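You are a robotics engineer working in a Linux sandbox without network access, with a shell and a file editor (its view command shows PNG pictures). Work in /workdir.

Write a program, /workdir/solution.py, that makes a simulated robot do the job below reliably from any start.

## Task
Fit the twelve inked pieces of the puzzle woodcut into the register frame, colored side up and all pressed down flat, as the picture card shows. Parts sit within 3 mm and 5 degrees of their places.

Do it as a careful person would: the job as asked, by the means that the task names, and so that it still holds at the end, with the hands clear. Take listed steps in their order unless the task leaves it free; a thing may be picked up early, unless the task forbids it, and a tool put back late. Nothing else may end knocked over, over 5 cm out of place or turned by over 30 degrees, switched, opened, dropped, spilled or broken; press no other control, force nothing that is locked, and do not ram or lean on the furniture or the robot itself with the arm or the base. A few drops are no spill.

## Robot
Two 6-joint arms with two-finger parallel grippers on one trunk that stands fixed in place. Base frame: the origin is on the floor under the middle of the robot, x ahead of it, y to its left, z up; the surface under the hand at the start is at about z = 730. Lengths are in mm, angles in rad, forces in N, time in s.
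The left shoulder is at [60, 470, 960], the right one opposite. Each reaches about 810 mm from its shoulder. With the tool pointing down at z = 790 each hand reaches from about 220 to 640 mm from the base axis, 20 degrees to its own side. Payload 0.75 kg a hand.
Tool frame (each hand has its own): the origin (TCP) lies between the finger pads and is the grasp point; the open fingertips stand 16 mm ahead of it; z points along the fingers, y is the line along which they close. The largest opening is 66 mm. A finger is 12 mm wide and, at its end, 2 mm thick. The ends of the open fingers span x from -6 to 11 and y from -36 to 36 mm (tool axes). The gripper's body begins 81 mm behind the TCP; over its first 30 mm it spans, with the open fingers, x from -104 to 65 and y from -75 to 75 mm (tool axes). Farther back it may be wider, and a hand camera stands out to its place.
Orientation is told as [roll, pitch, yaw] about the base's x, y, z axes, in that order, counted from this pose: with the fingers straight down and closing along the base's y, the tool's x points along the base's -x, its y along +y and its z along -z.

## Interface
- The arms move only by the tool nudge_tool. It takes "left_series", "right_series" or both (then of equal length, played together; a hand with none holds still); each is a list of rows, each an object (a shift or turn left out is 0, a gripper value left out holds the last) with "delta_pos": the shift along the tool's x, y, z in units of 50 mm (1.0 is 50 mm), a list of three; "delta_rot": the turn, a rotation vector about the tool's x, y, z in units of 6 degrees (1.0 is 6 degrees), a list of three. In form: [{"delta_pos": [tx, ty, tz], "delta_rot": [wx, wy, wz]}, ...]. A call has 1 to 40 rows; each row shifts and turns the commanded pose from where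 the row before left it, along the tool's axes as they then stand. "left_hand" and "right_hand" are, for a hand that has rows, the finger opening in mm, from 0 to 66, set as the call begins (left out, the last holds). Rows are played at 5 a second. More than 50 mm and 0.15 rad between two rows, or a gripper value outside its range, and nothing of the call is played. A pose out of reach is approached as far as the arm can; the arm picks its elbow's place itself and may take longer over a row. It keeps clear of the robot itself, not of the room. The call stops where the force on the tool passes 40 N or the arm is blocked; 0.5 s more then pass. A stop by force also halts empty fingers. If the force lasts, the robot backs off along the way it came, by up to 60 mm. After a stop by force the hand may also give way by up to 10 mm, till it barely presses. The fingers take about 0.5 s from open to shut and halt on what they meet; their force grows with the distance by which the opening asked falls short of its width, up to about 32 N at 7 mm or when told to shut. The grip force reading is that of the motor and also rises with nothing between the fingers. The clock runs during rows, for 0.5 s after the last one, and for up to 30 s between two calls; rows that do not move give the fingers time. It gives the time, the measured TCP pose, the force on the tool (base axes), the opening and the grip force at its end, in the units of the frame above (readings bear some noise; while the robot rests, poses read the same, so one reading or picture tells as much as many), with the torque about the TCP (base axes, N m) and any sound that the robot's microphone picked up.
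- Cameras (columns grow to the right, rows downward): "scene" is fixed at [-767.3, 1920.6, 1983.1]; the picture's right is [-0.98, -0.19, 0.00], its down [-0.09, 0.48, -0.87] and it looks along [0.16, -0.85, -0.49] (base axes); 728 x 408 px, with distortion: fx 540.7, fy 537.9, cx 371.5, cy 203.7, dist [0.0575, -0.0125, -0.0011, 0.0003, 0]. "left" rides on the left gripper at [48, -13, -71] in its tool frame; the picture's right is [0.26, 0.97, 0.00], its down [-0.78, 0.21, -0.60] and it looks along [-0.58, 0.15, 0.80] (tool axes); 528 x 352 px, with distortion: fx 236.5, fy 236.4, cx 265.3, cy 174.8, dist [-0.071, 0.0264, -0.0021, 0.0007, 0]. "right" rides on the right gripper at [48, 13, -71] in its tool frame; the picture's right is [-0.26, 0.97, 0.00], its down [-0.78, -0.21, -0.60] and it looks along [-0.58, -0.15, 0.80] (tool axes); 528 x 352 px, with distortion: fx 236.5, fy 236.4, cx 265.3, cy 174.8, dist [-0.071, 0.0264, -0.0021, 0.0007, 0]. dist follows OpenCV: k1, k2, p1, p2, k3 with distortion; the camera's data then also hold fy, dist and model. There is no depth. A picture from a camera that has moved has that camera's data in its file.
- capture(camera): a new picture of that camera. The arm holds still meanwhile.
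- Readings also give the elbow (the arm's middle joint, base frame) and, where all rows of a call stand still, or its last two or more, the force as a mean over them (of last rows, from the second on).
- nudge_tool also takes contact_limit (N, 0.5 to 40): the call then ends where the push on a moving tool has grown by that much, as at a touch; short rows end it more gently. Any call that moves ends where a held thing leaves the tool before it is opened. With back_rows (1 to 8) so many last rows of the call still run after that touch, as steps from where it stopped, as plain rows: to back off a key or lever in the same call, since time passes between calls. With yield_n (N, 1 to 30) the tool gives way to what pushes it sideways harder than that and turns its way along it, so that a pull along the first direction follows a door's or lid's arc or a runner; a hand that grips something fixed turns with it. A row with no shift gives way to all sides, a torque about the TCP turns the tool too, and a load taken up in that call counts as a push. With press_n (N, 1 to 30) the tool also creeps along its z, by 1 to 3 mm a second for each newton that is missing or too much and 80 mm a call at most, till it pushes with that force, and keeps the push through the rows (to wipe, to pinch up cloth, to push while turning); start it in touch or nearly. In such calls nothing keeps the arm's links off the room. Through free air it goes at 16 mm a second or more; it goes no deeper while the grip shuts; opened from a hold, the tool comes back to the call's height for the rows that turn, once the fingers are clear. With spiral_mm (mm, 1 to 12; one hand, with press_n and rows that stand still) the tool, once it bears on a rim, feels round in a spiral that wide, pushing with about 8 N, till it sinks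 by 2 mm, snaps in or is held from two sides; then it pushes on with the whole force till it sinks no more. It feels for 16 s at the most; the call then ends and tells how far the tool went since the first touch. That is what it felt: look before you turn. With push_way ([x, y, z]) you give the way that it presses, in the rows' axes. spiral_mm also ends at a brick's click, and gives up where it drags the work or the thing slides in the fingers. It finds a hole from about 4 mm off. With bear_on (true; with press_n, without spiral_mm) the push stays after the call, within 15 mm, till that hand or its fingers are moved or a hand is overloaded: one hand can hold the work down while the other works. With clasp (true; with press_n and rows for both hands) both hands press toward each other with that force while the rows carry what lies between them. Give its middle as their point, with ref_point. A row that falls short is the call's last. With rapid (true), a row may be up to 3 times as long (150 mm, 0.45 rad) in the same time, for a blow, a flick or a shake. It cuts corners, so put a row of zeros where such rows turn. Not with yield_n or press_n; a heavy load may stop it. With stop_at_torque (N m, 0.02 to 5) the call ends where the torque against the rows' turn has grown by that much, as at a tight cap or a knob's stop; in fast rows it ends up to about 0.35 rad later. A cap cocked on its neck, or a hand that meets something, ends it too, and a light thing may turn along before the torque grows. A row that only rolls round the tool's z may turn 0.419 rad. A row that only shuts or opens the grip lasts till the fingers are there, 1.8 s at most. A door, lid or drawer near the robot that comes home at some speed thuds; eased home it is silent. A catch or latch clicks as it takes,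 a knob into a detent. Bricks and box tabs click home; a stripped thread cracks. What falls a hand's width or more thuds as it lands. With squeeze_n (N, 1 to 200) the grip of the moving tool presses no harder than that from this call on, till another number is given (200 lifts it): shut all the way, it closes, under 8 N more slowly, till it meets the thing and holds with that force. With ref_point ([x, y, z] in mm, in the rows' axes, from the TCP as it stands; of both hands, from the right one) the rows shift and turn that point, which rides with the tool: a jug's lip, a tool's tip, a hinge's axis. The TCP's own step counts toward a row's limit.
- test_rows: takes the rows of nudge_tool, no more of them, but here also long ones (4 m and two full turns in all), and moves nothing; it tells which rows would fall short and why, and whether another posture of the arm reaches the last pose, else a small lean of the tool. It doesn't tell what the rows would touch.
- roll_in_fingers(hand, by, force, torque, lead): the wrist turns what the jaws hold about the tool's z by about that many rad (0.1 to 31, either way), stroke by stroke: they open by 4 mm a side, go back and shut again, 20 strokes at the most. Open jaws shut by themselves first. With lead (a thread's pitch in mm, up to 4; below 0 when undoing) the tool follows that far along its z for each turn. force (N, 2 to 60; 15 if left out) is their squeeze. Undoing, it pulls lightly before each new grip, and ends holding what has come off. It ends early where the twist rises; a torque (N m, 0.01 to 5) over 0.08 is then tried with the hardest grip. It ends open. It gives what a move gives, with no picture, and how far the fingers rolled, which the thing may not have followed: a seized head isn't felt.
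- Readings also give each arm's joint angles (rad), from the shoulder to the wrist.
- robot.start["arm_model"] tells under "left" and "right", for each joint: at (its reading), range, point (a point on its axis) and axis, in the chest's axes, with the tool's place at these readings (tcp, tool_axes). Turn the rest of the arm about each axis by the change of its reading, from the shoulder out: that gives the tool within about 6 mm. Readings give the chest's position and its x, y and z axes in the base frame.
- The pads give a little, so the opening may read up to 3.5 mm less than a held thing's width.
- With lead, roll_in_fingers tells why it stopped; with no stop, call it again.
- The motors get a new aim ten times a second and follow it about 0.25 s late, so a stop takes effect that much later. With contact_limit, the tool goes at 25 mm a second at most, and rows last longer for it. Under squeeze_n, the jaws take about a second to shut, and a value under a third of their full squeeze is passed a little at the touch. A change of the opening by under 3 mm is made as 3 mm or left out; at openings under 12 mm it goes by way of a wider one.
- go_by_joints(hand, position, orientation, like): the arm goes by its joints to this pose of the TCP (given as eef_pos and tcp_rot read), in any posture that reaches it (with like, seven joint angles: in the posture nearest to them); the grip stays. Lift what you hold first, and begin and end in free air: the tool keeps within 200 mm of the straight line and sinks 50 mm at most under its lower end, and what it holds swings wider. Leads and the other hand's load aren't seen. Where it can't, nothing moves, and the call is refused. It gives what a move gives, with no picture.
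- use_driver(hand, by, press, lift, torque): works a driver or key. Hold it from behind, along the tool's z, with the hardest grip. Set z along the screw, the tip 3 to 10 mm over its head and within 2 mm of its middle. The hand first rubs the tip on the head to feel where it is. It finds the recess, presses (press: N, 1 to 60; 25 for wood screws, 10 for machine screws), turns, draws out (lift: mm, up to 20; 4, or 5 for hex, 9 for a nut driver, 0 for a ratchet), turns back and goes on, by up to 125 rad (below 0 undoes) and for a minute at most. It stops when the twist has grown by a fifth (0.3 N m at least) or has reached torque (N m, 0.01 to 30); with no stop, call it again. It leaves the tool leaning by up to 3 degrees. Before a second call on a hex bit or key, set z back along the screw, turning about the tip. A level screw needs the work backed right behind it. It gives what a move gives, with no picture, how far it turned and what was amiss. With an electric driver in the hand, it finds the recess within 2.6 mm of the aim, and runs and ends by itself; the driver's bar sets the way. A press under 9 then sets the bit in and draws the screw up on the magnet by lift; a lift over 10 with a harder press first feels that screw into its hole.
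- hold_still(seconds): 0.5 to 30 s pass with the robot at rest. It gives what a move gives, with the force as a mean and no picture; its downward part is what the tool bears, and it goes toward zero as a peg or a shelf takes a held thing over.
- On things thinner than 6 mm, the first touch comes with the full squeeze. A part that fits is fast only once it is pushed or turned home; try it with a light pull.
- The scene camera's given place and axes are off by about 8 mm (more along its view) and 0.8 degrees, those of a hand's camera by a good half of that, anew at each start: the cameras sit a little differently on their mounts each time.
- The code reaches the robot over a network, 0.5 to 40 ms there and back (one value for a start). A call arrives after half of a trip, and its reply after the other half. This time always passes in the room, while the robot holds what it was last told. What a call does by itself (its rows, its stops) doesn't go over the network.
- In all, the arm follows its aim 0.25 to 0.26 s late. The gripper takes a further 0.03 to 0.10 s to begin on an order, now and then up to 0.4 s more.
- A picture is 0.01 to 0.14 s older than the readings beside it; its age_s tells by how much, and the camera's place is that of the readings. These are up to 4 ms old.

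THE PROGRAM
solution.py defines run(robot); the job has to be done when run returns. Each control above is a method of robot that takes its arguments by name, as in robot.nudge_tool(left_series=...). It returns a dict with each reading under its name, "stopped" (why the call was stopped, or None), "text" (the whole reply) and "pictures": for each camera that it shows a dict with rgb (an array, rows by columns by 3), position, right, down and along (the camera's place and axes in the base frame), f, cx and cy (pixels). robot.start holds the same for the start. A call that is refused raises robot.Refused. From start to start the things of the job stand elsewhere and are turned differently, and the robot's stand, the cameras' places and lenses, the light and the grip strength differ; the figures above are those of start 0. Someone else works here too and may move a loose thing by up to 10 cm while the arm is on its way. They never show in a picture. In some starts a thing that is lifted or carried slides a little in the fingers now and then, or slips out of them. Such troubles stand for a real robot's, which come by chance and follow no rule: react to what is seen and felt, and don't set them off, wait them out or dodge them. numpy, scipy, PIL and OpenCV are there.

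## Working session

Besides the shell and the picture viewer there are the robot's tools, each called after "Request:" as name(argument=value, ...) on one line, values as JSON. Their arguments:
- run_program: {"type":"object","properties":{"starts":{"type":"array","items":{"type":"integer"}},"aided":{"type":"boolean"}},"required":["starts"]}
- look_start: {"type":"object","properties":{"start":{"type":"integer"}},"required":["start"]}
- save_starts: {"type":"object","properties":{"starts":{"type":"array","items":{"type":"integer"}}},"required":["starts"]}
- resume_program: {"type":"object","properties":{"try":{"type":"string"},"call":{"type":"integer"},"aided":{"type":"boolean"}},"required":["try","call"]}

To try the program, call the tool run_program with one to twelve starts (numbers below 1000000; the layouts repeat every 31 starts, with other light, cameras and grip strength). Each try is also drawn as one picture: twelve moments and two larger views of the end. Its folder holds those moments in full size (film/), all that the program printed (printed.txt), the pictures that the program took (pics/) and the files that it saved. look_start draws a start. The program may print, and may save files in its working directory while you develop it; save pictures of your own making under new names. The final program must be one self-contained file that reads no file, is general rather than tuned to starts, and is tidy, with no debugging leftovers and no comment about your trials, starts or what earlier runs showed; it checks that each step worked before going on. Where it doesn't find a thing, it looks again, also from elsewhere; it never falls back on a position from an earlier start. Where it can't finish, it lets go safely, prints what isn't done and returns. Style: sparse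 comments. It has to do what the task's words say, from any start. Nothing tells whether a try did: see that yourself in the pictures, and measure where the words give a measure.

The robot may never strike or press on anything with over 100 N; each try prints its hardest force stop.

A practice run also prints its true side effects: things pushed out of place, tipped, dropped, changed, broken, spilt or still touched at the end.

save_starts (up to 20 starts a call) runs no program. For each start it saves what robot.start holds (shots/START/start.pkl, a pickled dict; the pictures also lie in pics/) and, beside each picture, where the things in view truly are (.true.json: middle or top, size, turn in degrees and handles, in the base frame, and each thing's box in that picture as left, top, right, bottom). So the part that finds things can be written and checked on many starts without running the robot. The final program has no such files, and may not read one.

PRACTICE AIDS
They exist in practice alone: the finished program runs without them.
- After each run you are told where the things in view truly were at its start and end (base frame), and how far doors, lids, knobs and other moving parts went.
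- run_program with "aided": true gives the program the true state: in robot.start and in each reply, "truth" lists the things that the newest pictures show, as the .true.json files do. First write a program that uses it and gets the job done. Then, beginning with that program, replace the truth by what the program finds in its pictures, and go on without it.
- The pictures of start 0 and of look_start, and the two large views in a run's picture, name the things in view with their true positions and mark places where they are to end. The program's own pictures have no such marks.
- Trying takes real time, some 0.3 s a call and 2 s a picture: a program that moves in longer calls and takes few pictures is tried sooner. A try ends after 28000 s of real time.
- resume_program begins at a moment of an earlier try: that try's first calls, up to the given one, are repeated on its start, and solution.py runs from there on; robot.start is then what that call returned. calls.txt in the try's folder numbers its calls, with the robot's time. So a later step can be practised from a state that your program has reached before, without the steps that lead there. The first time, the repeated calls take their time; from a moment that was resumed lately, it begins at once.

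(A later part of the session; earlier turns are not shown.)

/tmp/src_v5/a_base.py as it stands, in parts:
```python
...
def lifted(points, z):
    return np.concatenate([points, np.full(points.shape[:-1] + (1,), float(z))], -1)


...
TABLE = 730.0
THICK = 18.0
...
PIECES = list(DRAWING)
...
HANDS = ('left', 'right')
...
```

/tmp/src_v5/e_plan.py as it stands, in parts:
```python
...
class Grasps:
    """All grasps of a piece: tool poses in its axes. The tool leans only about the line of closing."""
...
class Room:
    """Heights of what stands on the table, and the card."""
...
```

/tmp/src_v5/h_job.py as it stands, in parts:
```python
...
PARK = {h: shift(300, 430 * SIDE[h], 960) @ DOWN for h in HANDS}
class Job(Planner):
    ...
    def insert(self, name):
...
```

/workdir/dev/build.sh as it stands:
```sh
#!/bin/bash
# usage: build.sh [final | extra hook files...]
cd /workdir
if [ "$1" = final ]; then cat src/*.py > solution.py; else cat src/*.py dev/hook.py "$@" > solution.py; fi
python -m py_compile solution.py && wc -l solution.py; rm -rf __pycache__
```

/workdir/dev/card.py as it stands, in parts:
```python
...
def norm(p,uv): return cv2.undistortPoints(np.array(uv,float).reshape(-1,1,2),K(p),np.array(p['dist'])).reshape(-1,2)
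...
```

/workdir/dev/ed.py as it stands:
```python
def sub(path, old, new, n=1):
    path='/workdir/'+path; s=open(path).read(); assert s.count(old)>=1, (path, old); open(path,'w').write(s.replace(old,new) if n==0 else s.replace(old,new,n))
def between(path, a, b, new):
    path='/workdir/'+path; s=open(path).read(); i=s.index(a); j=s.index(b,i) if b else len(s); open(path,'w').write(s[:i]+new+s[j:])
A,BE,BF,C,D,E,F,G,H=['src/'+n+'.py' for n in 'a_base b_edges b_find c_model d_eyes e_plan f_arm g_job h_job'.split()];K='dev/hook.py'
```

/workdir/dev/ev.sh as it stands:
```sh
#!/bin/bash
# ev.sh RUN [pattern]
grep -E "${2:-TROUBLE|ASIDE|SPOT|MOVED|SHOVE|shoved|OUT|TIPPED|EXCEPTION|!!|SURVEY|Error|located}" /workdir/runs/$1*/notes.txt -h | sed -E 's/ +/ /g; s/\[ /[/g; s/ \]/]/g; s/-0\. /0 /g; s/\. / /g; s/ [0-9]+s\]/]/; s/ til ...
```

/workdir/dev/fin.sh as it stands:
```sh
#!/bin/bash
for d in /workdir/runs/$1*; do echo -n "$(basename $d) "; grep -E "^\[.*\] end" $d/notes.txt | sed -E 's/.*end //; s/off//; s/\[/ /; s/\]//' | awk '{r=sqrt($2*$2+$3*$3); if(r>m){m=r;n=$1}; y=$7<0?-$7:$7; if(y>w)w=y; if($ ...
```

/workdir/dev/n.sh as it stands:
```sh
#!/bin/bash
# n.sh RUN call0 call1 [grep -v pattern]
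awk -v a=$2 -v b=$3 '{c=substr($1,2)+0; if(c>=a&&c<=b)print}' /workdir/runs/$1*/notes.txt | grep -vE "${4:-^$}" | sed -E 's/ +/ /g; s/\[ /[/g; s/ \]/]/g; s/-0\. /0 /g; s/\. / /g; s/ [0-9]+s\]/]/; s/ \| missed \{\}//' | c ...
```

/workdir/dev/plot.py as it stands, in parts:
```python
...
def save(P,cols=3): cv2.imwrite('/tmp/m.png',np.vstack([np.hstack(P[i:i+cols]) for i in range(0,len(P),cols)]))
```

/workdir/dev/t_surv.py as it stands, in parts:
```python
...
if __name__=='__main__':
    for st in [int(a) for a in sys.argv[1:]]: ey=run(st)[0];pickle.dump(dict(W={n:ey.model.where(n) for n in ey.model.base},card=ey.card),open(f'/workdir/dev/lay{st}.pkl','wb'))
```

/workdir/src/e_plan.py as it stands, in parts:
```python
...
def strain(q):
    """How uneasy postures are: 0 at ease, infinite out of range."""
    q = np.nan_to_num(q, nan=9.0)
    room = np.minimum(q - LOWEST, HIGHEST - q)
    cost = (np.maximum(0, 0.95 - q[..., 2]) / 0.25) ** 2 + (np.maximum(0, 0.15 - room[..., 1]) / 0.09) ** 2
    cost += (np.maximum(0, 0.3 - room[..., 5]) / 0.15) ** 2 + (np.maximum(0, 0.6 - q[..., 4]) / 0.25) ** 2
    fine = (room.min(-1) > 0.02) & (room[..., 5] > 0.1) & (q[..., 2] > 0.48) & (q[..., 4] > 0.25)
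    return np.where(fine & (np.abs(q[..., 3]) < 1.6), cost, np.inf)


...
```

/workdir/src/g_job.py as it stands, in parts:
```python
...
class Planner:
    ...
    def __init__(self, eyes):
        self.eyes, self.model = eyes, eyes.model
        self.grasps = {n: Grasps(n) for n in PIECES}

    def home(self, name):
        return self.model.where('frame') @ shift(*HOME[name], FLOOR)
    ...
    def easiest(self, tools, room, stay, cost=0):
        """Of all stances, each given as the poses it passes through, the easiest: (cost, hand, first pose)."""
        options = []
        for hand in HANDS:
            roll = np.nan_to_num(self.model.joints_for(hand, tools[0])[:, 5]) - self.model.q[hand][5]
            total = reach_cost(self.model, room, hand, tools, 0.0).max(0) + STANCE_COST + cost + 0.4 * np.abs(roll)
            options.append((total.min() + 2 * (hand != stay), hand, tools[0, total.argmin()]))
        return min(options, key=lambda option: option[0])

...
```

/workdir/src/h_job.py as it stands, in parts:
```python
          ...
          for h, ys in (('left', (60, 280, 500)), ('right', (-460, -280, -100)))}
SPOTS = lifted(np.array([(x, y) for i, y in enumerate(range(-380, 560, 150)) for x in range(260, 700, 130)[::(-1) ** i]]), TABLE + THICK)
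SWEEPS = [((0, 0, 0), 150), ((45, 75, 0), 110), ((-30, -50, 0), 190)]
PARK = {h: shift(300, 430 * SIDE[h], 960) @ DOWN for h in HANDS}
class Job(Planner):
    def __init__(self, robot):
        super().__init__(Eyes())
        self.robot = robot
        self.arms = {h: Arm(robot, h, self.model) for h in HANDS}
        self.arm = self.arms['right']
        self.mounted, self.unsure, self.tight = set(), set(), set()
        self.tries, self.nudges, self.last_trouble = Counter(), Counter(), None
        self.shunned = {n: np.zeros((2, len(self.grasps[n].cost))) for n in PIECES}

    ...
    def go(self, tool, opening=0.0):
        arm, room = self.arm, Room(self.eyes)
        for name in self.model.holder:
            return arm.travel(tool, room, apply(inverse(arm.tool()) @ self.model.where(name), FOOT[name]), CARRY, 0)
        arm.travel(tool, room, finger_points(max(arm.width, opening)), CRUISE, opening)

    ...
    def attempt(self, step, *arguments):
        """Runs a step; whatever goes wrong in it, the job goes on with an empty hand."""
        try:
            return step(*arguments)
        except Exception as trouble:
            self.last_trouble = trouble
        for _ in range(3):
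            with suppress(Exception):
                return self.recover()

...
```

```bash
cd /workdir && cat src/b_edges.py src/b_find.py; cat dev/t_j.py; ls runs | tail -15
```

```text
# ---------------------------------------------------------------- pictures and edges

NEAR = 150  # Within this distance of the camera, things lie in the hand's shadow.


class Shot:
    """One picture of a hand camera; `free` is 1 where the fingers hide nothing."""

    def __init__(self, picture, hand, opening):
        self.hand, self.opening = hand, opening
        self.rgb = picture['rgb'].astype(np.float32)
        self.focal = np.array([picture['f'], picture['fy']])
        self.centre = np.array([picture['cx'], picture['cy']])
        self.dist = picture['dist']
        self.free = np.ones(self.rgb.shape[:2], np.float32)
        self.seen, self.missed = {}, {}

    def project(self, points):
        xy = points[..., :2] / np.maximum(points[..., 2:], 1)
        x, y = xy[..., 0], xy[..., 1]
        k1, k2, p1, p2 = self.dist[:4]
        r = np.minimum(x * x + y * y, 2.5)
        bent = xy * (1 + k1 * r + k2 * r * r)[..., None]
        bent += np.stack([2 * p1 * x * y + p2 * (r + 2 * x * x),
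                          p1 * (r + 2 * y * y) + 2 * p2 * x * y], -1).clip(-0.05, 0.05)
        return np.where(points[..., 2:] > 5, bent * self.focal + self.centre, -1000)

    def sample(self, image, pixels):
        count = pixels[..., 0].size
        packed = np.pad(pixels.reshape(-1, 2), ((0, 256 - count % 256), (0, 0)))
        values = cv2.remap(image, packed.reshape(-1, 256, 2).astype(np.float32), None, cv2.INTER_LINEAR)
        return values.reshape((-1,) + image.shape[2:])[:count].reshape(pixels.shape[:-1] + image.shape[2:])

    def colours(self, seen, points, free):
        """The visible ones of a body's points, and their colours."""
        pixels = self.project(apply(seen, points))
        visible = self.sample(free, pixels) > 0.99
        return points[visible], self.sample(self.rgb, pixels)[visible]


def shaded_ink(points, colours, places):
    """A face's main colour, as light, shadow and sheen make it at these places."""
    ink = np.median(colours, 0) + 1
    light = colours @ ink / (ink @ ink)
    stray = np.linalg.norm(colours - light[:, None] * ink, axis=1)
    smooth = plain = stray <= max(np.percentile(stray, 60), 12)
    x, y = np.r_[points, places][:, :2].T / 30
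    terms, beyond = np.split(np.c_[x ** 0, x, y, x * x, x * y, y * y], [len(points)])
    for _ in range(3):
        field = np.linalg.lstsq(terms[smooth], colours[smooth], rcond=1e-3)[0]
        stray = np.linalg.norm(colours - terms @ field, axis=1)
        smooth = stray <= np.clip(2 * np.median(stray), 14, 30)
    plain = plain | smooth
    nearest = np.argsort(np.square(places[:, None] - points[plain]).sum(-1), axis=1)[:, :24]
    trend = (beyond - terms[plain][nearest].mean(1)) @ field
    return np.median(colours[plain][nearest], 1) + trend.clip(-20, 20)


def segments(outline, z):
    corners = lifted(outline, z)
    return np.stack([corners, np.roll(corners, -1, 0)], 1)


def face_points(outline, z, step):
    points = grid(np.arange(-120, 120, step), np.arange(-120, 120, step)).reshape(-1, 2)
    return lifted(points[distance(outline, points) < -2.5], z)


LINES = {n: segments(OUTLINE[n], THICK) for n in PIECES}
LINES['frame'] = np.r_[segments(OUTER, RAIL), segments(INNER[::-1], RAIL)]
FACE = {n: face_points(OUTLINE[n], THICK, 3) for n in PIECES}
FACE['frame'] = lifted(np.r_[rim(grown(INNER, 7), 5), rim(grown(INNER, 13), 5)], RAIL)


class Edges:
    """Where a body's edges lie in a picture, searched `reach` pixels around a guess."""

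    def __init__(self, shot, seen, lines, face, reach, free):
        runs = []
        for a, b in lines:
            length = np.linalg.norm(b - a)
            step = max(2.5, 6 * np.linalg.norm(apply(seen, (a + b) / 2)) / shot.focal[0])
            count = max(1, round(length / step))
            share = (0.7 + (np.arange(5 * count) + 0.5) / (5 * count) * (length - 1.4)) / length
            runs.append((a + share[:, None] * (b - a)).reshape(count, 5, 3))
        runs = np.concatenate(runs)
        pixels = shot.project(apply(seen, runs))
        along = pixels[:, -1] - pixels[:, 0]
        length = np.linalg.norm(along, axis=1) + 1e-9
        out = np.c_[-along[:, 1], along[:, 0]] / length[:, None]
        steps = np.arange(-reach - 3, reach + 3.01, 0.5)
        probes = pixels[:, :, None] + steps[:, None] * out[:, None, None]
        profile = np.median(shot.sample(shot.rgb, probes), 1)
        clear = minimum_filter1d(shot.sample(free, probes).min(1), 9, axis=1)[:, 5:-5] > 0.99
        steps = steps[5:-5]

        near = np.linalg.norm(seen[:3, 3]) < NEAR
        ink = (shaded_ink(*face, runs[:, 2]) if near else np.median(face[1], 0)[None])[:, None]
        scale = 0.1 * ink.max(2) + 24
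        inner = np.linalg.norm(profile[:, 1:-9] - ink, axis=2) / scale
        outer = np.linalg.norm(profile[:, 9:-1] - ink, axis=2) / scale
        slope = np.linalg.norm(profile[:, 7:-3] - profile[:, 3:-7], axis=2)
        merit = (np.minimum(slope, 50) * np.exp(-inner ** 2 - 0.5 * (steps / reach) ** 2)
                 * (outer > inner + 0.15) * clear)
        merit = merit[:, 1:-1] * (slope[:, 1:-1] >= np.maximum(slope[:, :-2], slope[:, 2:]))
        i, j = np.arange(len(runs)), merit.argmax(1) + 1
        before, peak, after = slope[i, j - 1], slope[i, j], slope[i, j + 1]
        offset = steps[j] + 0.25 * (before - after) / np.minimum(before - 2 * peak + after, -1e-6)

        visible = clear[:, len(steps) // 2] & (length > 1)
        found = visible & (merit.max(1) > 5)
        self.total, self.visible, self.sides = len(runs), visible.sum(), out[visible]
        self.points, self.out = runs[found, 2], out[found]
        self.pixels = (pixels[:, 2] + offset[:, None] * out)[found]
        self.weight = np.minimum(1, length[found] / 5) * np.minimum(1, merit.max(1)[found] / 20)

    def misfit(self, shot, seen):
        return ((self.pixels - shot.project(apply(seen, self.points))) * self.out).sum(1)

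    def support(self, shot, seen):
        """Share of the visible outline that has an edge right on it; less if one direction has few."""
        hits = np.exp(-0.5 * (self.misfit(shot, seen) / 0.7) ** 2)
        ways = np.array([np.cos(np.arange(8) * np.pi / 8), np.sin(np.arange(8) * np.pi / 8)])
        weakest = ((hits @ (self.out @ ways) ** 4 + 1) / (((self.sides @ ways) ** 4).sum(0) + 1.5)).min()
        return min(hits.sum() / max(self.visible, 1), weakest + 0.25)

    def equations(self, shot, seen, slack=0.5, anchor=None):
        """Robust normal equations for a step in the body's own axes; blur may bias all edges alike."""
        misfit = self.misfit(shot, seen)
        push = np.stack([misfit - self.misfit(shot, seen @ shift(*d)) for d in 0.01 * np.eye(3)], 1) / 0.01
        rows = np.c_[push, np.cross(self.points, push), np.ones(len(push))]
        stray = misfit if anchor is None else self.misfit(shot, anchor)
        weight = self.weight / (1 + (stray / slack) ** 2) / 0.45 ** 2
        h, g = rows.T @ (rows * weight[:, None]), rows.T @ (weight * misfit)
        bias = h[:6, 6] / (h[6, 6] + 1 / 0.25 ** 2)
        return h[:6, :6] - np.outer(bias, h[6, :6]), g[:6] - bias * g[6]


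def fit(shot, name, guess, cov, free, expected=None, reaches=(4, 3, 2, 2)):
    """Lays a body's outline on its edges. Gives its pose in the camera and the edges, or None."""
    seen = guess
    expected = guess if expected is None else expected
    for reach in reaches:
        face = shot.colours(seen, FACE[name], free)
        if len(face[0]) < 8:
            return None
        edges = Edges(shot, seen, LINES[name], face, reach, free)
        if len(edges.points) < 6:
            return None
        for slack in (reach / 2, reach / 4, reach / 4):
            h, g = edges.equations(shot, seen, slack)
            back = twist(inverse(seen) @ expected)
            seen = seen @ motion(back + np.linalg.solve(np.eye(6) + cov @ h, cov @ (g - h @ back)))
    return seen, edges


# ---------------------------------------------------------------- fingers

# One finger in tool axes, with y counted from half the opening.
TIP = np.array([3.8, 0, 15.4])
FINGER_SOLIDS = [
    np.array([(8.9, 0, 15.4), (-1.2, -0.2, 15.4), (18, 23, -33), (-28, 7, -59), (11, 4, -34), (-5, 33, -75)]),
    np.array([(28, 7, -48), (26, 25, -45), (26, 7, -54), (29, 25, -53), (3, 4, -65), (20, 23, -80),
              (17, 10, -33), (22, 21, -39)])]
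FINGER_EDGES = np.array([[(14.5, 12.1, -12), (8.9, 0.2, 15.4)], [(8.9, -0.05, 15.4), (-1.25, -0.15, 15.4)],
                         [(-1.25, -0.15, 15.4), (-13.45, 3.1, -20)]])


def finger_lines(opening):
    lines = FINGER_EDGES + (0, opening / 2, 0)
    return np.r_[lines, (lines * (1, -1, 1))[:, ::-1]]


def finger_mask(shot, lens, opening):
    mask = np.zeros(shot.rgb.shape[:2], np.uint8)
    for solid in FINGER_SOLIDS:
        for side in (1, -1):
            p = apply(inverse(lens), (solid + (0, opening / 2, 0)) * (1, side, 1))
            pixels = p[:, :2] / np.maximum(p[:, 2:], 3) * shot.focal * 0.985 + shot.centre
            cv2.fillConvexPoly(mask, cv2.convexHull(np.int32(pixels.round())), 1)
    return mask


def piece_mask(shot, seen, name, foot=0):
    mask = np.zeros(shot.rgb.shape[:2], np.uint8)
    outline = rim(OUTLINE[name], 15)
    top, bottom = (np.int32(shot.project(apply(seen, lifted(outline, z))).round()) for z in (THICK, foot))
    if min(top.min(), bottom.min()) > -1000:
        cv2.fillPoly(mask, [top], 1)
        for side in np.stack([top, np.roll(top, 1, 0), np.roll(bottom, 1, 0), bottom], 1):
            cv2.fillConvexPoly(mask, side, 1)
    return mask


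def beside(mask, margin=2):
    return 1 - cv2.dilate(mask, np.ones((2 * margin + 1,) * 2)).astype(np.float32)


def finger_edges(shot, lens):
    """Edges of the open fingers, from a first guess of the camera's place on the tool."""
    lines, seen = finger_lines(shot.opening), inverse(lens)
    dark = cv2.medianBlur(shot.rgb.max(2), 3) < 0.5 * np.percentile(shot.rgb[:100].max(2), 70)
    signed = np.where(dark, 1, -1).astype(np.float32)
    smooth = cv2.GaussianBlur(signed, (0, 0), 2)
    points = np.concatenate([np.linspace(a, b, 8)[1:-1] for a, b in lines])
    ahead = np.concatenate([np.linspace(a, b, 8)[2:] for a, b in lines])
    for span, step in ((14, 2), (2, 0.5)):
        moves = np.stack(np.meshgrid(*[np.arange(-span, span + 0.1, step)] * 3), -1).reshape(-1, 1, 3)
        pixels = shot.project(apply(seen, points) + moves)
        along = shot.project(apply(seen, ahead) + moves) - pixels
        out = along[..., ::-1] * (-1, 1) / np.linalg.norm(along, axis=-1, keepdims=True)
        score = (shot.sample(smooth, pixels - 3 * out) - shot.sample(smooth, pixels + 3 * out)).sum(1)
        seen = pose(position=moves[score.argmax(), 0]) @ seen
    ink = np.median(shot.rgb[dark & (finger_mask(shot, inverse(seen), shot.opening) > 0)], 0)
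    cov = adjoint(inverse(seen)) @ spread(2, 2, 0.5, 0.5) @ adjoint(inverse(seen)).T
    for reach in (4, 3, 2):
        edges = Edges(shot, seen, lines, (TIP[None], ink[None]), reach, np.ones_like(shot.free))
        for _ in range(3):
            h, g = edges.equations(shot, seen, reach / 3)
            seen = seen @ motion(np.linalg.solve(np.eye(6) + cov @ h, cov @ g))
    return seen, edges


# ---------------------------------------------------------------- finding things by colour

# Hue (degrees), saturation and brightness, with the table's grey as white.
INKS = {
    'blue': ((205, 240), (0.28, 1), (0.6, 2)),
    'teal': ((155, 198), (0.25, 1), (0.6, 2)),
    'green': ((75, 135), (0.2, 1), (0.55, 2)),
    'yellow': ((46, 66), (0.38, 1), (0.95, 2)),
    'pink': ((292, 343), (0.16, 1), (0.9, 2)),
    'purple': ((250, 286), (0.26, 1), (0.6, 2)),
    'red': ((-10, 16), (0.3, 1), (0.93, 2)),
    'orange': ((22, 41), (0.54, 1), (1.0, 2)),
    'brown': ((0, 24), (0.17, 0.68), (0.42, 0.97)),
    'white': ((0, 360), (0, 0.15), (1.18, 2)),
    'black': ((0, 360), (0, 0.27), (0, 0.66)),
    'grey': ((0, 360), (0, 0.16), (0.68, 1.22)),
    'frame': ((15, 62), (0.13, 0.66), (0.55, 2)),
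}


def ink_match(rgb, grey, name):
    """True where colours may be that body's."""
    hsv = cv2.cvtColor(np.float32(rgb / grey).reshape(1, -1, 3), cv2.COLOR_RGB2HSV)[0]
    (h0, h1), (s0, s1), (v0, v1) = INKS[name]
    h, s, v = hsv.T
    return (((h - h0) % 360 <= h1 - h0) & (s >= s0) & (s <= s1) & (v >= v0) & (v <= v1)).reshape(rgb.shape[:-1])


def table_grey(shot, camera):
    points = apply(inverse(camera), lifted(grid(np.arange(260, 640, 12), np.arange(-360, 620, 12)), TABLE))
    pixels = shot.project(points)
    pixels = pixels[(shot.sample(shot.free, pixels) > 0.99) & (np.linalg.norm(points, axis=-1) < 520)]
    colours = shot.sample(shot.rgb, pixels)
    return colours[(np.ptp(colours, axis=1) < 0.22 * colours.max(1)) & (colours.max(1) > 70)]


def evidence(shot, grey, name):
    """+1 where the picture shows that body's ink, -1 where not. Grey is told from the table by its hatching."""
    match = ink_match(cv2.medianBlur(shot.rgb, 3), grey, name).astype(np.uint8)
    if name == 'grey':
        light = cv2.GaussianBlur(shot.rgb[..., 0] / grey[0], (0, 0), 0.6)
        lines = cv2.morphologyEx(light, cv2.MORPH_TOPHAT, np.ones((5, 5))) * match
        blueness = cv2.blur(np.clip((shot.rgb[..., 2] / grey[2] - light) * match, -0.02, 0.12), (5, 5))
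        hatching = 90 * cv2.blur(np.minimum(lines, 0.12), (5, 5)) + 54 * blueness
        grain = np.median(np.r_[0, hatching[match * shot.free > 0]])
        return np.float32(np.where(match, np.clip(hatching - grain - 1.05, -1, 1), -1))
    if name in ('red', 'brown'):
        match = cv2.morphologyEx(match, cv2.MORPH_CLOSE, np.ones((5, 5)))
    return 2 * match.astype(np.float32) - 1


def stencil(outline, yaw, cell):
    half = int((np.linalg.norm(outline, axis=1).max() + 8) / cell) + 1
    image = np.zeros((2 * half + 1,) * 2, np.uint8)
    corners = apply(turn(2, yaw), lifted(outline, 0))[:, :2] / cell + half
    cv2.fillPoly(image, [np.int32(corners * 16)], 1, shift=4)
    ring = cv2.dilate(image, cv2.getStructuringElement(cv2.MORPH_ELLIPSE, (7, 7))) - image
    return np.float32(image / image.sum() - 0.7 * (ring / ring.sum()))


def candidates(shot, camera, name, signs, z, centre, radius, yaws, least=0.6):
    """Best level poses of a body, with its foot at height z, in a map of its colour."""
    outline, cell, top = (OUTER, 4.0, RAIL) if name == 'frame' else (OUTLINE[name], 1.5, THICK)
    size = np.linalg.norm(outline, axis=1).max()

    def seen_from_above(middle, reach, step):
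        steps = np.arange(-reach, reach + step, step)
        places = grid(steps + middle[0], steps + middle[1])
        points = apply(inverse(camera), lifted(places, z + top))
        near = np.linalg.norm(points, axis=-1) < 2.6 * (camera[2, 3] - z) + 40
        return places, shot.sample(signs, shot.project(points)) * near

    places, plan = seen_from_above(centre, radius + size, 5.0)
    plan = cv2.GaussianBlur(np.maximum(plan, 0), (0, 0), size / 15)
    plan -= 0.7 * cv2.GaussianBlur(plan, (0, 0), size / 5)
    plan[np.linalg.norm(places - centre, axis=-1) > radius + size / 2] = 0
    found = []
    for _ in range(3):
        peak = np.unravel_index(plan.argmax(), plan.shape)
        if plan[peak] < 0.07:
            break
        plan[np.linalg.norm(places - places[peak], axis=-1) < size] = 0
        spots, patch = seen_from_above(places[peak], 1.5 * size + 12, cell)
        for yaw in yaws:
            shape = stencil(outline, yaw, cell)
            _, score, _, (i, j) = cv2.minMaxLoc(cv2.matchTemplate(patch, shape, cv2.TM_CCORR))
            found.append((score, *spots[j + len(shape) // 2, i + len(shape) // 2], yaw))
    best = []
    for score, x, y, yaw in sorted(found, reverse=True):
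        distinct = all(abs(wrap(yaw - yaw_of(m))) > 0.35 or np.hypot(x - m[0, 3], y - m[1, 3]) > size / 2 for m in best)
        if score > max(least, max(found)[0] - 0.3) and distinct and len(best) < 4:
            best.append(flat(x, y, yaw, z))
    return best
from show import *
np.set_printoptions(precision=3)
run=sys.argv[1];cs=[int(a) for a in sys.argv[2:]]
for e in log(run):
    if e['kind']=='play' and e['call'] in cs:
        h=e['h'];print(e['call'],'want',e['path'][-1],'\n    aim ',backward(h,e['aim']),'\n    got ',e['q'], np.round(e['s'][h+'_joint angles'],3) if h+'_joint angles' in e['s'] else [k for k in e['s']]);
        if e['call']==cs[-1]: print(e['s']['text'][:1500])
025_start14
026_start14
026_start6
027_start14
027_start16
027_start17
027_start19
028_start126
028_start158
028_start190
028_start222
028_start254
028_start286
028_start62
028_start94
```

```bash
cd /workdir && cat > /tmp/e1.py <<'EOF'
import sys; sys.path.insert(0,'/workdir/dev')
from ed import *
sub(E,"""    cost += (np.maximum(0, 0.3 - room[..., 5]) / 0.15) ** 2 + (np.maximum(0, 0.6 - q[..., 4]) / 0.25) ** 2
""","""    cost += (np.maximum(0, 0.3 - room[..., 5]) / 0.15) ** 2 + (np.maximum(0, 0.6 - q[..., 4]) / 0.25) ** 2
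    # The shoulder may meet its stop before its reading does.
    cost += (np.maximum(0, 0.065 - room[..., 1]) / 0.014) ** 2
""")
sub(G,"""        self.grasps = {n: Grasps(n) for n in PIECES}
""","""        self.grasps = {n: Grasps(n) for n in PIECES}
        self.failed = {h: [] for h in HANDS}
""")
sub(G,"""            options.append((total.min() + 2 * (hand != stay), hand, tools[0, total.argmin()]))
""","""            for old in self.failed[hand]:
                total += 6 * (np.linalg.norm((tools[0] - old)[:, :2] * (1, 1, 1, 0.03), axis=(1, 2)) < 0.45)
            options.append((total.min() + 2 * (hand != stay), hand, tools[0, total.argmin()]))
""")
sub(H,"""        arm, room = self.arm, Room(self.eyes)
        for name in self.model.holder:""","""        arm, room, self.heading = self.arm, Room(self.eyes), tool
        for name in self.model.holder:""")
sub(H,"""        self.arm = self.arms['right']
""","""        self.arm, self.heading = self.arms['right'], PARK['right']
""")
sub(H,"""            self.last_trouble = trouble
""","""            self.last_trouble = trouble
            self.failed[self.arm.hand].append(self.heading)
""")
sub(H,"""SPOTS = lifted(np.array([(x, y) for i, y in enumerate(range(-380, 560, 150)) for x in range(260, 700, 130)[::(-1) ** i]]), TABLE + THICK)
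""","""SPOTS = np.array([(x, y, TABLE + THICK) for i, y in enumerate(range(-380, 560, 150))
                  for x in range(260, 700, 130)[::(-1) ** i]])
""")
EOF
python /tmp/e1.py && dev/build.sh && dev/n.sh 028_start190 0 80 'look|slide|travel|grip' | head -40
```

```text
2151 solution.py
[44 p20] SURVEY: missing []
[44 p20] PLAN grey left g 9 cost 0.6 w 34.7 lean 0 at [337.5 47.6 730 0 0 60.6] stage None
[47 p21] place grey at [338.9 47.7 730 0 0 60.5] true [345 51 739.] yaw 61.0 tilt 0
[52 p22] hold grey change [-0.3 -0.1 0 0.4 -0.2 -0.3] at [338.8 48 769.8 0.3 0.1 60.5] true [345 51 779.] yaw 61.0 tilt 0
[55 p23] hold grey change [-0.3 -0.1 0 -0.3 0.3 0.1] off [-0.9 -0.7 29.3 -0.5 0.2 0.2] true [431 53 777.] yaw -90.0 tilt 1
[57 p24] hold grey change [-0.2 0.3 0 -0.1 0 0.] off [1.5 2.7 24.6 0.1 0.1 -0.2] true [434 51 772.] yaw -90.0 tilt 0
[59 p25] hold grey change [0.1 -0.2 0.1 0.1 -0.2 0.] off [0.8 1 12.9 -0.1 -0.1 -0.1] true [432 51 761.] yaw -90.0 tilt 0
[59 p25] IN grey way flat [1.8 1.8] room 2.6 off [0.8 1 12.9 -0.1 -0.1 -0.1] foot 13.0
[61 p26] hold grey change [0.1 -0.1 0 -0.1 0.1 -0.] off [-0.8 -0.7 0.6 -0.7 0.4 -0.1] true [431 53 748.] yaw -90.0 tilt 1
[61 p26] letting grey off [-0.8 -0.7 0.6 -0.7 0.4 -0.1]
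[65 p27] RELEASED grey off [-0.2 -0.6 0 0 0 -0.] true [431 52 748.] yaw -90.0 tilt 0
[65 p27] PLAN blue None
[65 p27] SHOVE blue right [-21.6 6.2 0.] at [603.2 -55.8 730 0 0 99.7]
[71 p28] TROUBLE the fingers do not get down
[74 p29] located blue at [601.4 -56.9 730 0 0 99.9] true [609 -51 739.] yaw 100.0 tilt 0
[74 p29] PLAN blue None
[74 p29] SHOVE blue right [-21.6 6.2 0.] at [601.4 -56.9 730 0 0 99.9]
[79 p30] TROUBLE the fingers do not get down
```

Request:
run_program(starts=[190,316,350,385], aided=true)

```text
start 190: the program ran to its end; ended at 901 s after 542 calls; force stops 0; side effects: none; picture: runs/029_start190/film.png
truly, at the start (base frame, mm): grey woodcut piece middle [345.0, 51.0, 739.0], turned 61.0 degrees; blue woodcut piece middle [609.0, -51.0, 739.0], turned 100.0 degrees; teal woodcut piece middle [594.0, -204.0, 739.0], turned 94.0 degrees; green woodcut piece middle [352.0, -231.0, 739.0], turned 16.0 degrees; brown woodcut piece middle [449.0, -350.0, 739.0], turned -49.0 degrees; yellow woodcut piece middle [539.0, 189.0, 739.0], turned -93.0 degrees; white woodcut piece middle [335.0, -110.0, 739.0], turned 77.0 degrees; pink woodcut piece middle [539.0, -339.0, 739.0], turned 19.0 degrees; red woodcut piece middle [617.0, 157.0, 739.0], turned 158.0 degrees; black woodcut piece middle [341.0, -384.0, 739.0], turned 80.0 degrees; purple woodcut piece middle [380.0, 234.0, 739.0], turned -72.0 degrees; orange woodcut piece middle [333.0, 359.0, 739.0], turned -25.0 degrees
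truly, at the end (base frame, mm): grey woodcut piece middle [431.0, 53.0, 748.0], turned -90.0 degrees; blue woodcut piece middle [424.0, -10.0, 748.0], turned -90.0 degrees; teal woodcut piece middle [437.0, -72.0, 748.0], turned -90.0 degrees; green woodcut piece middle [457.0, 41.0, 748.0], turned -90.0 degrees; brown woodcut piece middle [445.0, -22.0, 748.0], turned -90.0 degrees; yellow woodcut piece middle [488.0, -74.0, 748.0], turned -90.0 degrees; white woodcut piece middle [494.0, -25.0, 748.0], turned -90.0 degrees; red woodcut piece middle [505.0, 47.0, 748.0], turned -90.0 degrees; black woodcut piece middle [514.0, 64.0, 748.0], turned -90.0 degrees; purple woodcut piece middle [525.0, 8.0, 748.0], turned -90.0 degrees; orange woodcut piece middle [520.0, -62.0, 748.0], turned -90.0 degrees; scrap tray middle [400.0, 510.0, 745.0], turned -90.0 degrees; knurled end nut middle [600.0, 610.0, 738.0], turned -90.0 degrees; roller spindle middle [430.0, 800.0, 846.0], turned -90.0 degrees
All twelve pieces lie in their places, pressed flat.
{'SURVEY:': 1, 'PLAN': 20, 'TROUBLE': 1, 'SPOT': 2, 'MOVED': 1, 'IN': 12, 'RELEASED': 17, 'SHOVE': 5, 'PRESS': 12} inside 12
clock 901.3 calls 542 pics 153 cpu 66

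start 316: the program ran to its end; ended at 911 s after 538 calls; force stops 0; side effects: none; picture: runs/029_start316/film.png
truly, at the start (base frame, mm): grey woodcut piece middle [707.0, 301.0, 739.0], turned 98.0 degrees; blue woodcut piece middle [292.0, 197.0, 739.0], turned 65.0 degrees; teal woodcut piece middle [514.0, -154.0, 739.0], turned -35.0 degrees; green woodcut piece middle [354.0, -273.0, 739.0], turned -43.0 degrees; brown woodcut piece middle [465.0, -319.0, 739.0], turned 123.0 degrees; yellow woodcut piece middle [352.0, 32.0, 739.0], turned -126.0 degrees; white woodcut piece middle [414.0, -152.0, 739.0], turned 1.0 degrees; pink woodcut piece middle [557.0, -335.0, 739.0], turned 19.0 degrees; red woodcut piece middle [594.0, -33.0, 739.0], turned 2.0 degrees; black woodcut piece middle [675.0, -261.0, 739.0], turned -164.0 degrees; purple woodcut piece middle [376.0, 323.0, 739.0], turned -149.0 degrees; orange woodcut piece middle [440.0, 221.0, 739.0], turned -29.0 degrees; picture card middle [738.0, 24.0, 863.0], turned -89.0 degrees
truly, at the end (base frame, mm): grey woodcut piece middle [431.0, 53.0, 748.0], turned -90.0 degrees; blue woodcut piece middle [424.0, -10.0, 748.0], turned -90.0 degrees; teal woodcut piece middle [438.0, -72.0, 748.0], turned -90.0 degrees; green woodcut piece middle [458.0, 41.0, 748.0], turned -90.0 degrees; brown woodcut piece middle [445.0, -22.0, 748.0], turned -90.0 degrees; yellow woodcut piece middle [488.0, -73.0, 748.0], turned -90.0 degrees; white woodcut piece middle [494.0, -26.0, 748.0], turned -90.0 degrees; pink woodcut piece middle [493.0, 15.0, 748.0], turned -88.0 degrees; red woodcut piece middle [507.0, 47.0, 748.0], turned -90.0 degrees; black woodcut piece middle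 [514.0, 64.0, 748.0], turned -90.0 degrees; purple woodcut piece middle [525.0, 8.0, 748.0], turned -90.0 degrees; orange woodcut piece middle [521.0, -62.0, 748.0], turned -90.0 degrees; scrap tray middle [400.0, 510.0, 745.0], turned -90.0 degrees; knurled end nut middle [600.0, 610.0, 738.0], turned -90.0 degrees; roller spindle middle [430.0, 800.0, 846.0], turned -90.0 degrees; roller handle middle [610.0, 690.0, 752.0], turned -90.0 degrees
All twelve pieces lie in their places, pressed flat.
{'SURVEY:': 1, 'PLAN': 22, 'SHOVE': 8, 'RELEASED': 16, 'IN': 12, 'TROUBLE': 1, 'ASIDE': 1, 'PRESS': 12} inside 12
clock 910.9 calls 538 pics 152 cpu 90

start 350: the program ran to its end; ended at 827 s after 521 calls; force stops 0; side effects: none; picture: runs/029_start350/film.png
truly, at the start (base frame, mm): grey woodcut piece middle [571.0, 356.0, 739.0], turned 39.0 degrees; blue woodcut piece middle [418.0, 270.0, 739.0], turned -159.0 degrees; teal woodcut piece middle [493.0, -258.0, 739.0], turned -51.0 degrees; green woodcut piece middle [661.0, -297.0, 739.0], turned -89.0 degrees; brown woodcut piece middle [252.0, -40.0, 739.0], turned 96.0 degrees; yellow woodcut piece middle [365.0, 177.0, 739.0], turned 115.0 degrees; white woodcut piece middle [370.0, -307.0, 739.0], turned -1.0 degrees; pink woodcut piece middle [473.0, -404.0, 739.0], turned -40.0 degrees; red woodcut piece middle [604.0, 57.0, 739.0], turned 21.0 degrees; black woodcut piece middle [318.0, -204.0, 739.0], turned 147.0 degrees; purple woodcut piece middle [324.0, -98.0, 739.0], turned 125.0 degrees; orange woodcut piece middle [518.0, 197.0, 739.0], turned -120.0 degrees
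truly, at the end (base frame, mm): grey woodcut piece middle [381.0, 3.0, 748.0], turned -90.0 degrees; blue woodcut piece middle [374.0, -60.0, 748.0], turned -90.0 degrees; teal woodcut piece middle [387.0, -123.0, 748.0], turned -90.0 degrees; green woodcut piece middle [407.0, -9.0, 748.0], turned -90.0 degrees; brown woodcut piece middle [395.0, -73.0, 748.0], turned -89.0 degrees; yellow woodcut piece middle [437.0, -124.0, 748.0], turned -90.0 degrees; white woodcut piece middle [444.0, -76.0, 748.0], turned -90.0 degrees; pink woodcut piece middle [443.0, -35.0, 748.0], turned -90.0 degrees; red woodcut piece middle [458.0, -4.0, 748.0], turned -89.0 degrees; black woodcut piece middle [464.0, 14.0, 748.0], turned -90.0 degrees; purple woodcut piece middle [475.0, -42.0, 748.0], turned -90.0 degrees; orange woodcut piece middle [471.0, -112.0, 748.0], turned -90.0 degrees; scrap tray middle [350.0, 460.0, 745.0], turned -90.0 degrees; knurled end nut middle [550.0, 560.0, 738.0], turned -90.0 degrees; roller spindle middle [380.0, 750.0, 846.0], turned -90.0 degrees; roller handle middle [560.0, 640.0, 752.0], turned -90.0 degrees
All twelve pieces lie in their places, pressed flat.
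{'SURVEY:': 1, 'PLAN': 18, 'IN': 12, 'RELEASED': 15, 'SHOVE': 8, 'SPOT': 2, 'MOVED': 1, 'PRESS': 12} inside 12
clock 826.5 calls 521 pics 155 cpu 66

start 385: the program ran to its end; ended at 910 s after 528 calls; force stops 0; side effects: none; picture: runs/029_start385/film.png
truly, at the start (base frame, mm): grey woodcut piece middle [588.0, 261.0, 739.0], turned 121.0 degrees; blue woodcut piece middle [613.0, -34.0, 739.0], turned -21.0 degrees; teal woodcut piece middle [625.0, -129.0, 739.0], turned 35.0 degrees; green woodcut piece middle [322.0, -216.0, 739.0], turned 66.0 degrees; brown woodcut piece middle [417.0, -231.0, 739.0], turned 42.0 degrees; yellow woodcut piece middle [496.0, 182.0, 739.0], turned -91.0 degrees; white woodcut piece middle [341.0, -70.0, 739.0], turned -42.0 degrees; pink woodcut piece middle [489.0, -369.0, 739.0], turned -77.0 degrees; red woodcut piece middle [641.0, 105.0, 739.0], turned -174.0 degrees; black woodcut piece middle [583.0, -293.0, 739.0], turned 132.0 degrees; purple woodcut piece middle [469.0, 373.0, 739.0], turned 43.0 degrees; orange woodcut piece middle [413.0, 189.0, 739.0], turned -74.0 degrees
truly, at the end (base frame, mm): blue woodcut piece middle [424.0, -10.0, 748.0], turned -90.0 degrees; teal woodcut piece middle [438.0, -73.0, 748.0], turned -90.0 degrees; brown woodcut piece middle [446.0, -24.0, 748.0], turned -88.0 degrees; yellow woodcut piece middle [487.0, -74.0, 748.0], turned -90.0 degrees; white woodcut piece middle [495.0, -26.0, 748.0], turned -90.0 degrees; pink woodcut piece middle [494.0, 16.0, 748.0], turned -91.0 degrees; red woodcut piece middle [506.0, 46.0, 748.0], turned -90.0 degrees; black woodcut piece middle [514.0, 64.0, 748.0], turned -90.0 degrees; purple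 woodcut piece middle [525.0, 9.0, 748.0], turned -90.0 degrees; orange woodcut piece middle [521.0, -62.0, 748.0], turned -90.0 degrees; scrap tray middle [400.0, 510.0, 745.0], turned -90.0 degrees; knurled end nut middle [600.0, 610.0, 738.0], turned -90.0 degrees; roller spindle middle [430.0, 800.0, 846.0], turned -90.0 degrees
All twelve pieces lie in their places, pressed flat.
{'SURVEY:': 1, 'PLAN': 20, 'IN': 12, 'RELEASED': 17, 'SHOVE': 5, 'TROUBLE': 1, 'SPOT': 1, 'PRESS': 12} inside 12
clock 909.6 calls 528 pics 152 cpu 69
```

```bash
cd /workdir && dev/fin.sh 029; for s in 190 316 385; do echo == $s; dev/ev.sh 029_start$s 'TROUBLE|ASIDE|SPOT|MOVED|OUT|TIPPED|EXCEPTION|!!|Error|located'; done
```

```text
029_start190 max off 1.8 red yaw 1.9 z 0.0
029_start316 max off 1.5 brown yaw 2.1 z 0.1
029_start350 max off 1.7 brown yaw 1.1 z 0.1
029_start385 max off 1.6 green yaw 1.4 z 0.0
== 190
[50 p21] TROUBLE the grip is wrong
[53 p22] SPOT grey True at [313.1 76.1 733.7 -38.5 -18.9 -28.3] true [325 99 739.] yaw 63.0 tilt 0
[53 p22] located grey at [313.1 76.1 733.7 -38.5 -18.9 -28.3] true [325 99 739.] yaw 63.0 tilt 0
[55 p23] SPOT grey True at [317.8 96.3 730 0 0 62.2] true [325 99 739.] yaw 63.0 tilt 0
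[55 p23] MOVED grey at [317.8 96.3 730 0 0 62.2] true [325 99 739.] yaw 63.0 tilt 0
[177 p60] located blue off [-1.5 -0.7 0 0 0 -0.2] true [424 -9 748.] yaw -90.0 tilt 0
[179 p61] located teal off [-0.4 -0.2 -0.1 0 0 0.3] true [437 -72 748.] yaw -90.0 tilt 0
[538 p152] located blue off [-1.3 -0.8 0 0 0 0.2] true [424 -10 748.] yaw -90.0 tilt 0
[540 p153] located purple off [0.4 0.8 0 0 0 -0.] true [525 8 748.] yaw -90.0 tilt 0
== 316
[225 p75] located teal off [0.7 -0.6 0 0 0 -0.] true [437 -73 748.] yaw -90.0 tilt 0
[288 p93] TROUBLE there is no clear way
[288 p93] ASIDE black
[344 p108] located brown off [-0.6 -1.2 0 0 0 1.6] true [445 -23 748.] yaw -88.0 tilt 0
[400 p122] located red at [590.6 41.4 730 0 0 0.] true [597 38 739.] yaw 0.0 tilt 0
[535 p151] located green off [-0.9 0 0 0 0 0.1] true [458 41 748.] yaw -90.0 tilt 0
[537 p152] located orange off [0.6 1 0 0 0 0.4] true [521 -62 748.] yaw -90.0 tilt 0
== 385
[321 p101] located green off [1.1 -1.3 0 0 0 0.3] true [457 39 748.] yaw -90.0 tilt 0
[372 p115] located brown off [1.5 -0.5 0 0 0 1.] true [446 -24 748.] yaw -89.0 tilt 0
[425 p130] TROUBLE the grip is wrong
[428 p131] SPOT pink True at [469.1 -323.5 730 0 0 -75.2] true [471 -317 739.] yaw -75.0 tilt 0
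[428 p131] located pink at [469.1 -323.5 730 0 0 -75.2] true [471 -317 739.] yaw -75.0 tilt 0
[525 p151] located green off [0.7 -1.4 0 0 0 0.7] true [457 39 748.] yaw -89.0 tilt 0
[527 p152] located purple off [0.4 0.6 0 0 0 0.2] true [525 9 748.] yaw -90.0 tilt 0
```

View /workdir/runs/029_start385/film.png

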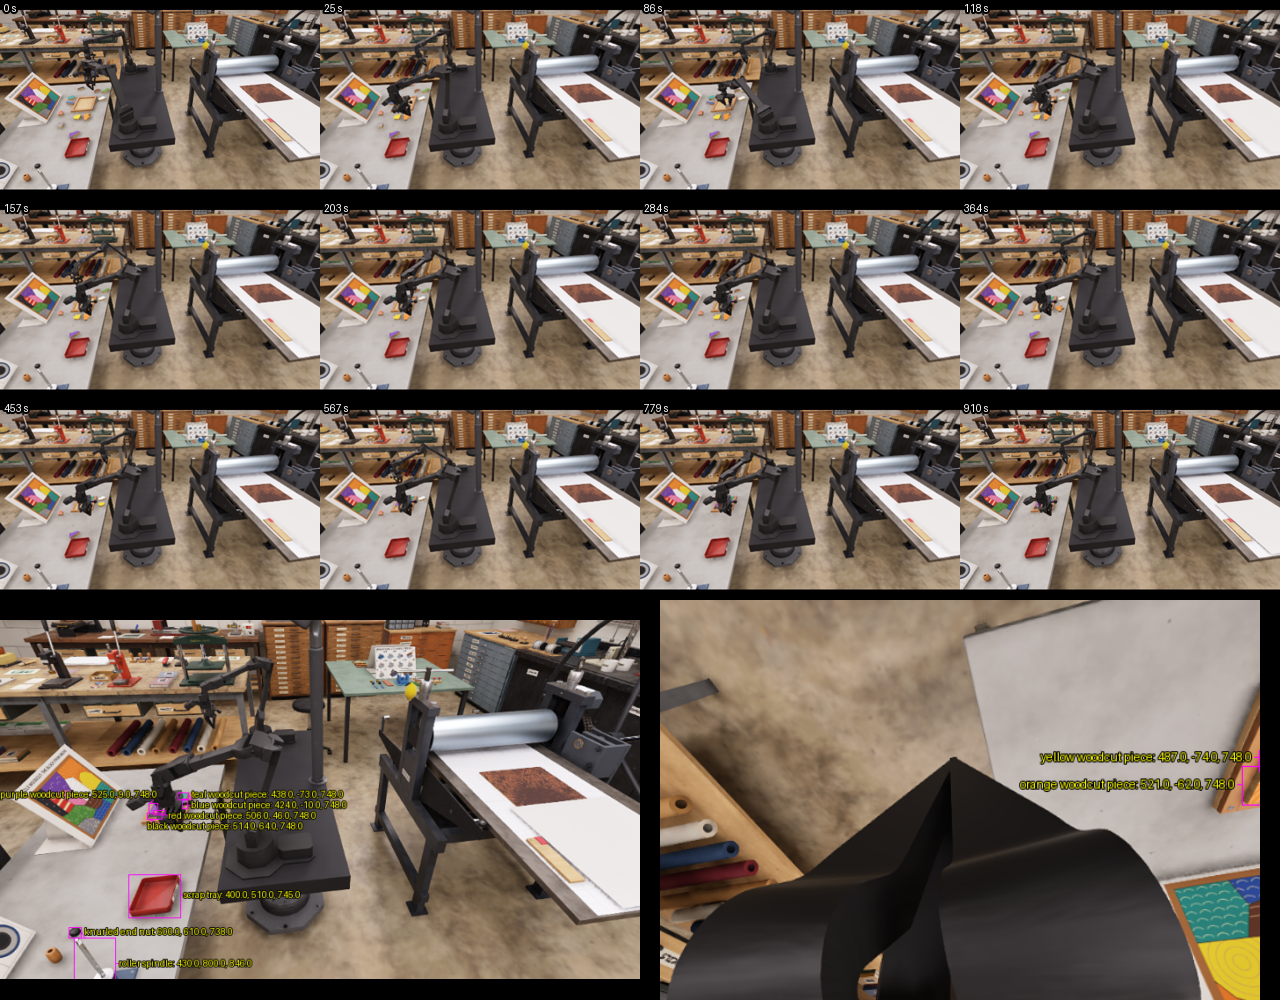

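```bash
cd /workdir && dev/n.sh 029_start385 519 600 'end ' ; grep -n "travel right" runs/029_start385/notes.txt | tail -3; tail -4 runs/029_start385/calls.txt | cut -c1-200; ls runs/029_start385 runs/029_start385/film; echo; dev/n.sh 029_start316 280 296
```

```text
[519 p150] look left seen frame orange purple yellow green brown black teal white red pink
[520 p150] slide by [0.2 -0.4 -24.4] err [1 0.1 0.6] F [-0.1, -0.6, 2.2]
[521 p150] slide C by [-1.5 0.4 -11.1] err [1.6 -1.4 3.] F [1.1, -1.2, 6.2]
[523 p150] slide by [0 0 32.] err [-0.4 0.2 -0.7] F [1.0, -0.7, -2.8]
[524 p150] travel left err [-0.8 0.5 -0.4] q [0.82, 0.81, 0.98, -0.03, 1.25, 0.04]
[525 p151] look left seen frame yellow green brown black grey blue teal white red pink
[525 p151] located green off [0.7 -1.4 0 0 0 0.7] true [457 39 748.] yaw -89.0 tilt 0
[526 p151] travel left err [-0.6 0.3 -2.4] q [0.77, 0.81, 1.06, -0.02, 0.88, -0.01]
[527 p152] look left seen frame orange purple yellow brown black teal white red pink
[527 p152] located purple off [0.4 0.6 0 0 0 0.2] true [525 9 748.] yaw -90.0 tilt 0
[528 p152] travel left err [0.8 -0.1 0.1] q [0.15, -0.33, 2.25, -0.02, 1.25, 0.16]
598:[487 p144 845s]     travel right err [-0.6 -0.7  0.6] q [0.75, 0.89, 1.0, 0.02, 1.09, -0.08]
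604:[493 p145 853s]     travel right err [-0.7 -0.5 -1.3] q [0.79, 1.01, 0.83, 0.02, 0.8, -0.04]
610:[499 p146 864s]     travel right err [ 0.5 -0.3  0.4] q [0.18, -0.32, 2.24, 0.01, 1.21, 0.14]
525 901.9 s capture
526 904.4 s nudge_tool
527 904.4 s capture
528 909.6 s nudge_tool
runs/029_start385:
calls.txt
film
film.png
log.pkl
notes.txt
pics
printed.txt
solution.py

runs/029_start385/film:
00_0s.png
01_25s.png
02_86s.png
03_118s.png
04_157s.png
05_203s.png
06_284s.png
07_364s.png
08_453s.png
09_567s.png
10_779s.png
11_910s.png

[280 p90] slide by [0 0 44.] err [-0.2 0 0.6] F [0.8, 0.1, -3.2]
[281 p91] look right seen black
[281 p91] shoved black by [9.5 1.4 -0.] at [680.9 -254.5 730 0 0 179.2] 
[281 p91] PLAN black right g 253 cost 5.8 w 33.2 lean -32 at [680.9 -254.5 730 0 0 179.2] stage [323.9 -47.6]
[282 p91] travel right err [0.2 0.3 0.] q [0.17, 0.99, 0.94, 0.49, 0.84, 2.1]
[283 p92] look right seen pink black
[283 p92] place black at [680.9 -254.3 730 0 0 179.3] true [686 -258 739.] yaw 179.0 tilt 0
[284 p92] slide by [-0.3 -0.3 -30.] err [0.2 0.4 0.3] F [-7.1, -0.4, 1.6]
[285 p92] slide C by [-0.2 -0.4 -14.3] err [0.2 0.7 0.9] F [-6.2, -0.8, 2.0]
[286 p92] grip 0 -> 31.9 32.6
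[287 p92] slide by [0 0 40.] err [1 -0.6 0.7] F [9.7, 0.8, -3.4]
[288 p93] look right seen black
[288 p93] hold black change [0.4 0.4 0.1 -0.7 0 3.4] at [681.5 -255.3 770.7 0.2 0.9 -177.4] true [686 -260 780.] yaw -178.0 tilt 0
[288 p93] TROUBLE there is no clear way
[288 p93] ASIDE black
[289 p93] travel right err [0.6 0.3 1.3] q [0.18, 0.72, 1.49, 0.64, 0.57, 1.93]
[290 p93] slide by [-0.6 -0.3 -31.3] err [-0.2 0 -0.6] F [-4.4, -0.5, 1.4]
[291 p93] slide C by [0.2 0 -9.4] err [-1 0.7 0.3] F [-4.2, -0.7, 1.9]
[291 p93] letting black at [602.7 -266.9 730.4 -0.1 0.2 -179.9]
[293 p93] grip 41.9 -> 41.9 0.0
[294 p93] slide by [0 0 38.] err [0.8 0.7 1.] F [5.5, 0.9, -3.3]
[295 p94] look right seen pink black
[295 p94] RELEASED black at [602.9 -266.7 730 0 0 -179.4] true [607 -270 739.] yaw -180.0 tilt 0
[295 p94] PLAN black right g 6 cost 0.7 w 21.1 lean -12 at [602.9 -266.7 730 0 0 -179.4] stage [323.8 -67.6]
[296 p94] travel right err [0.5 0.2 0.4] q [0.26, 0.98, 0.86, 0.21, 1.24, 1.74]
```

```bash
cd /workdir && python -c "
from PIL import Image
ims=[Image.open(f'runs/029_start{s}/film.png').crop((640,600,1280,1000)) for s in (190,316,350)]
m=Image.new('RGB',(1280,800))
for i,im in enumerate(ims): m.paste(im,((i%2)*640,(i//2)*400))
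import glob
p=sorted(glob.glob('runs/029_start385/pics/*.png')); print(p[-3:])
m.paste(Image.open(p[-1]),(640,400))
m.save('/tmp/m.png')"
```

```text
['runs/029_start385/pics/567_left.png', 'runs/029_start385/pics/573_left.png', 'runs/029_start385/pics/575_left.png']
```

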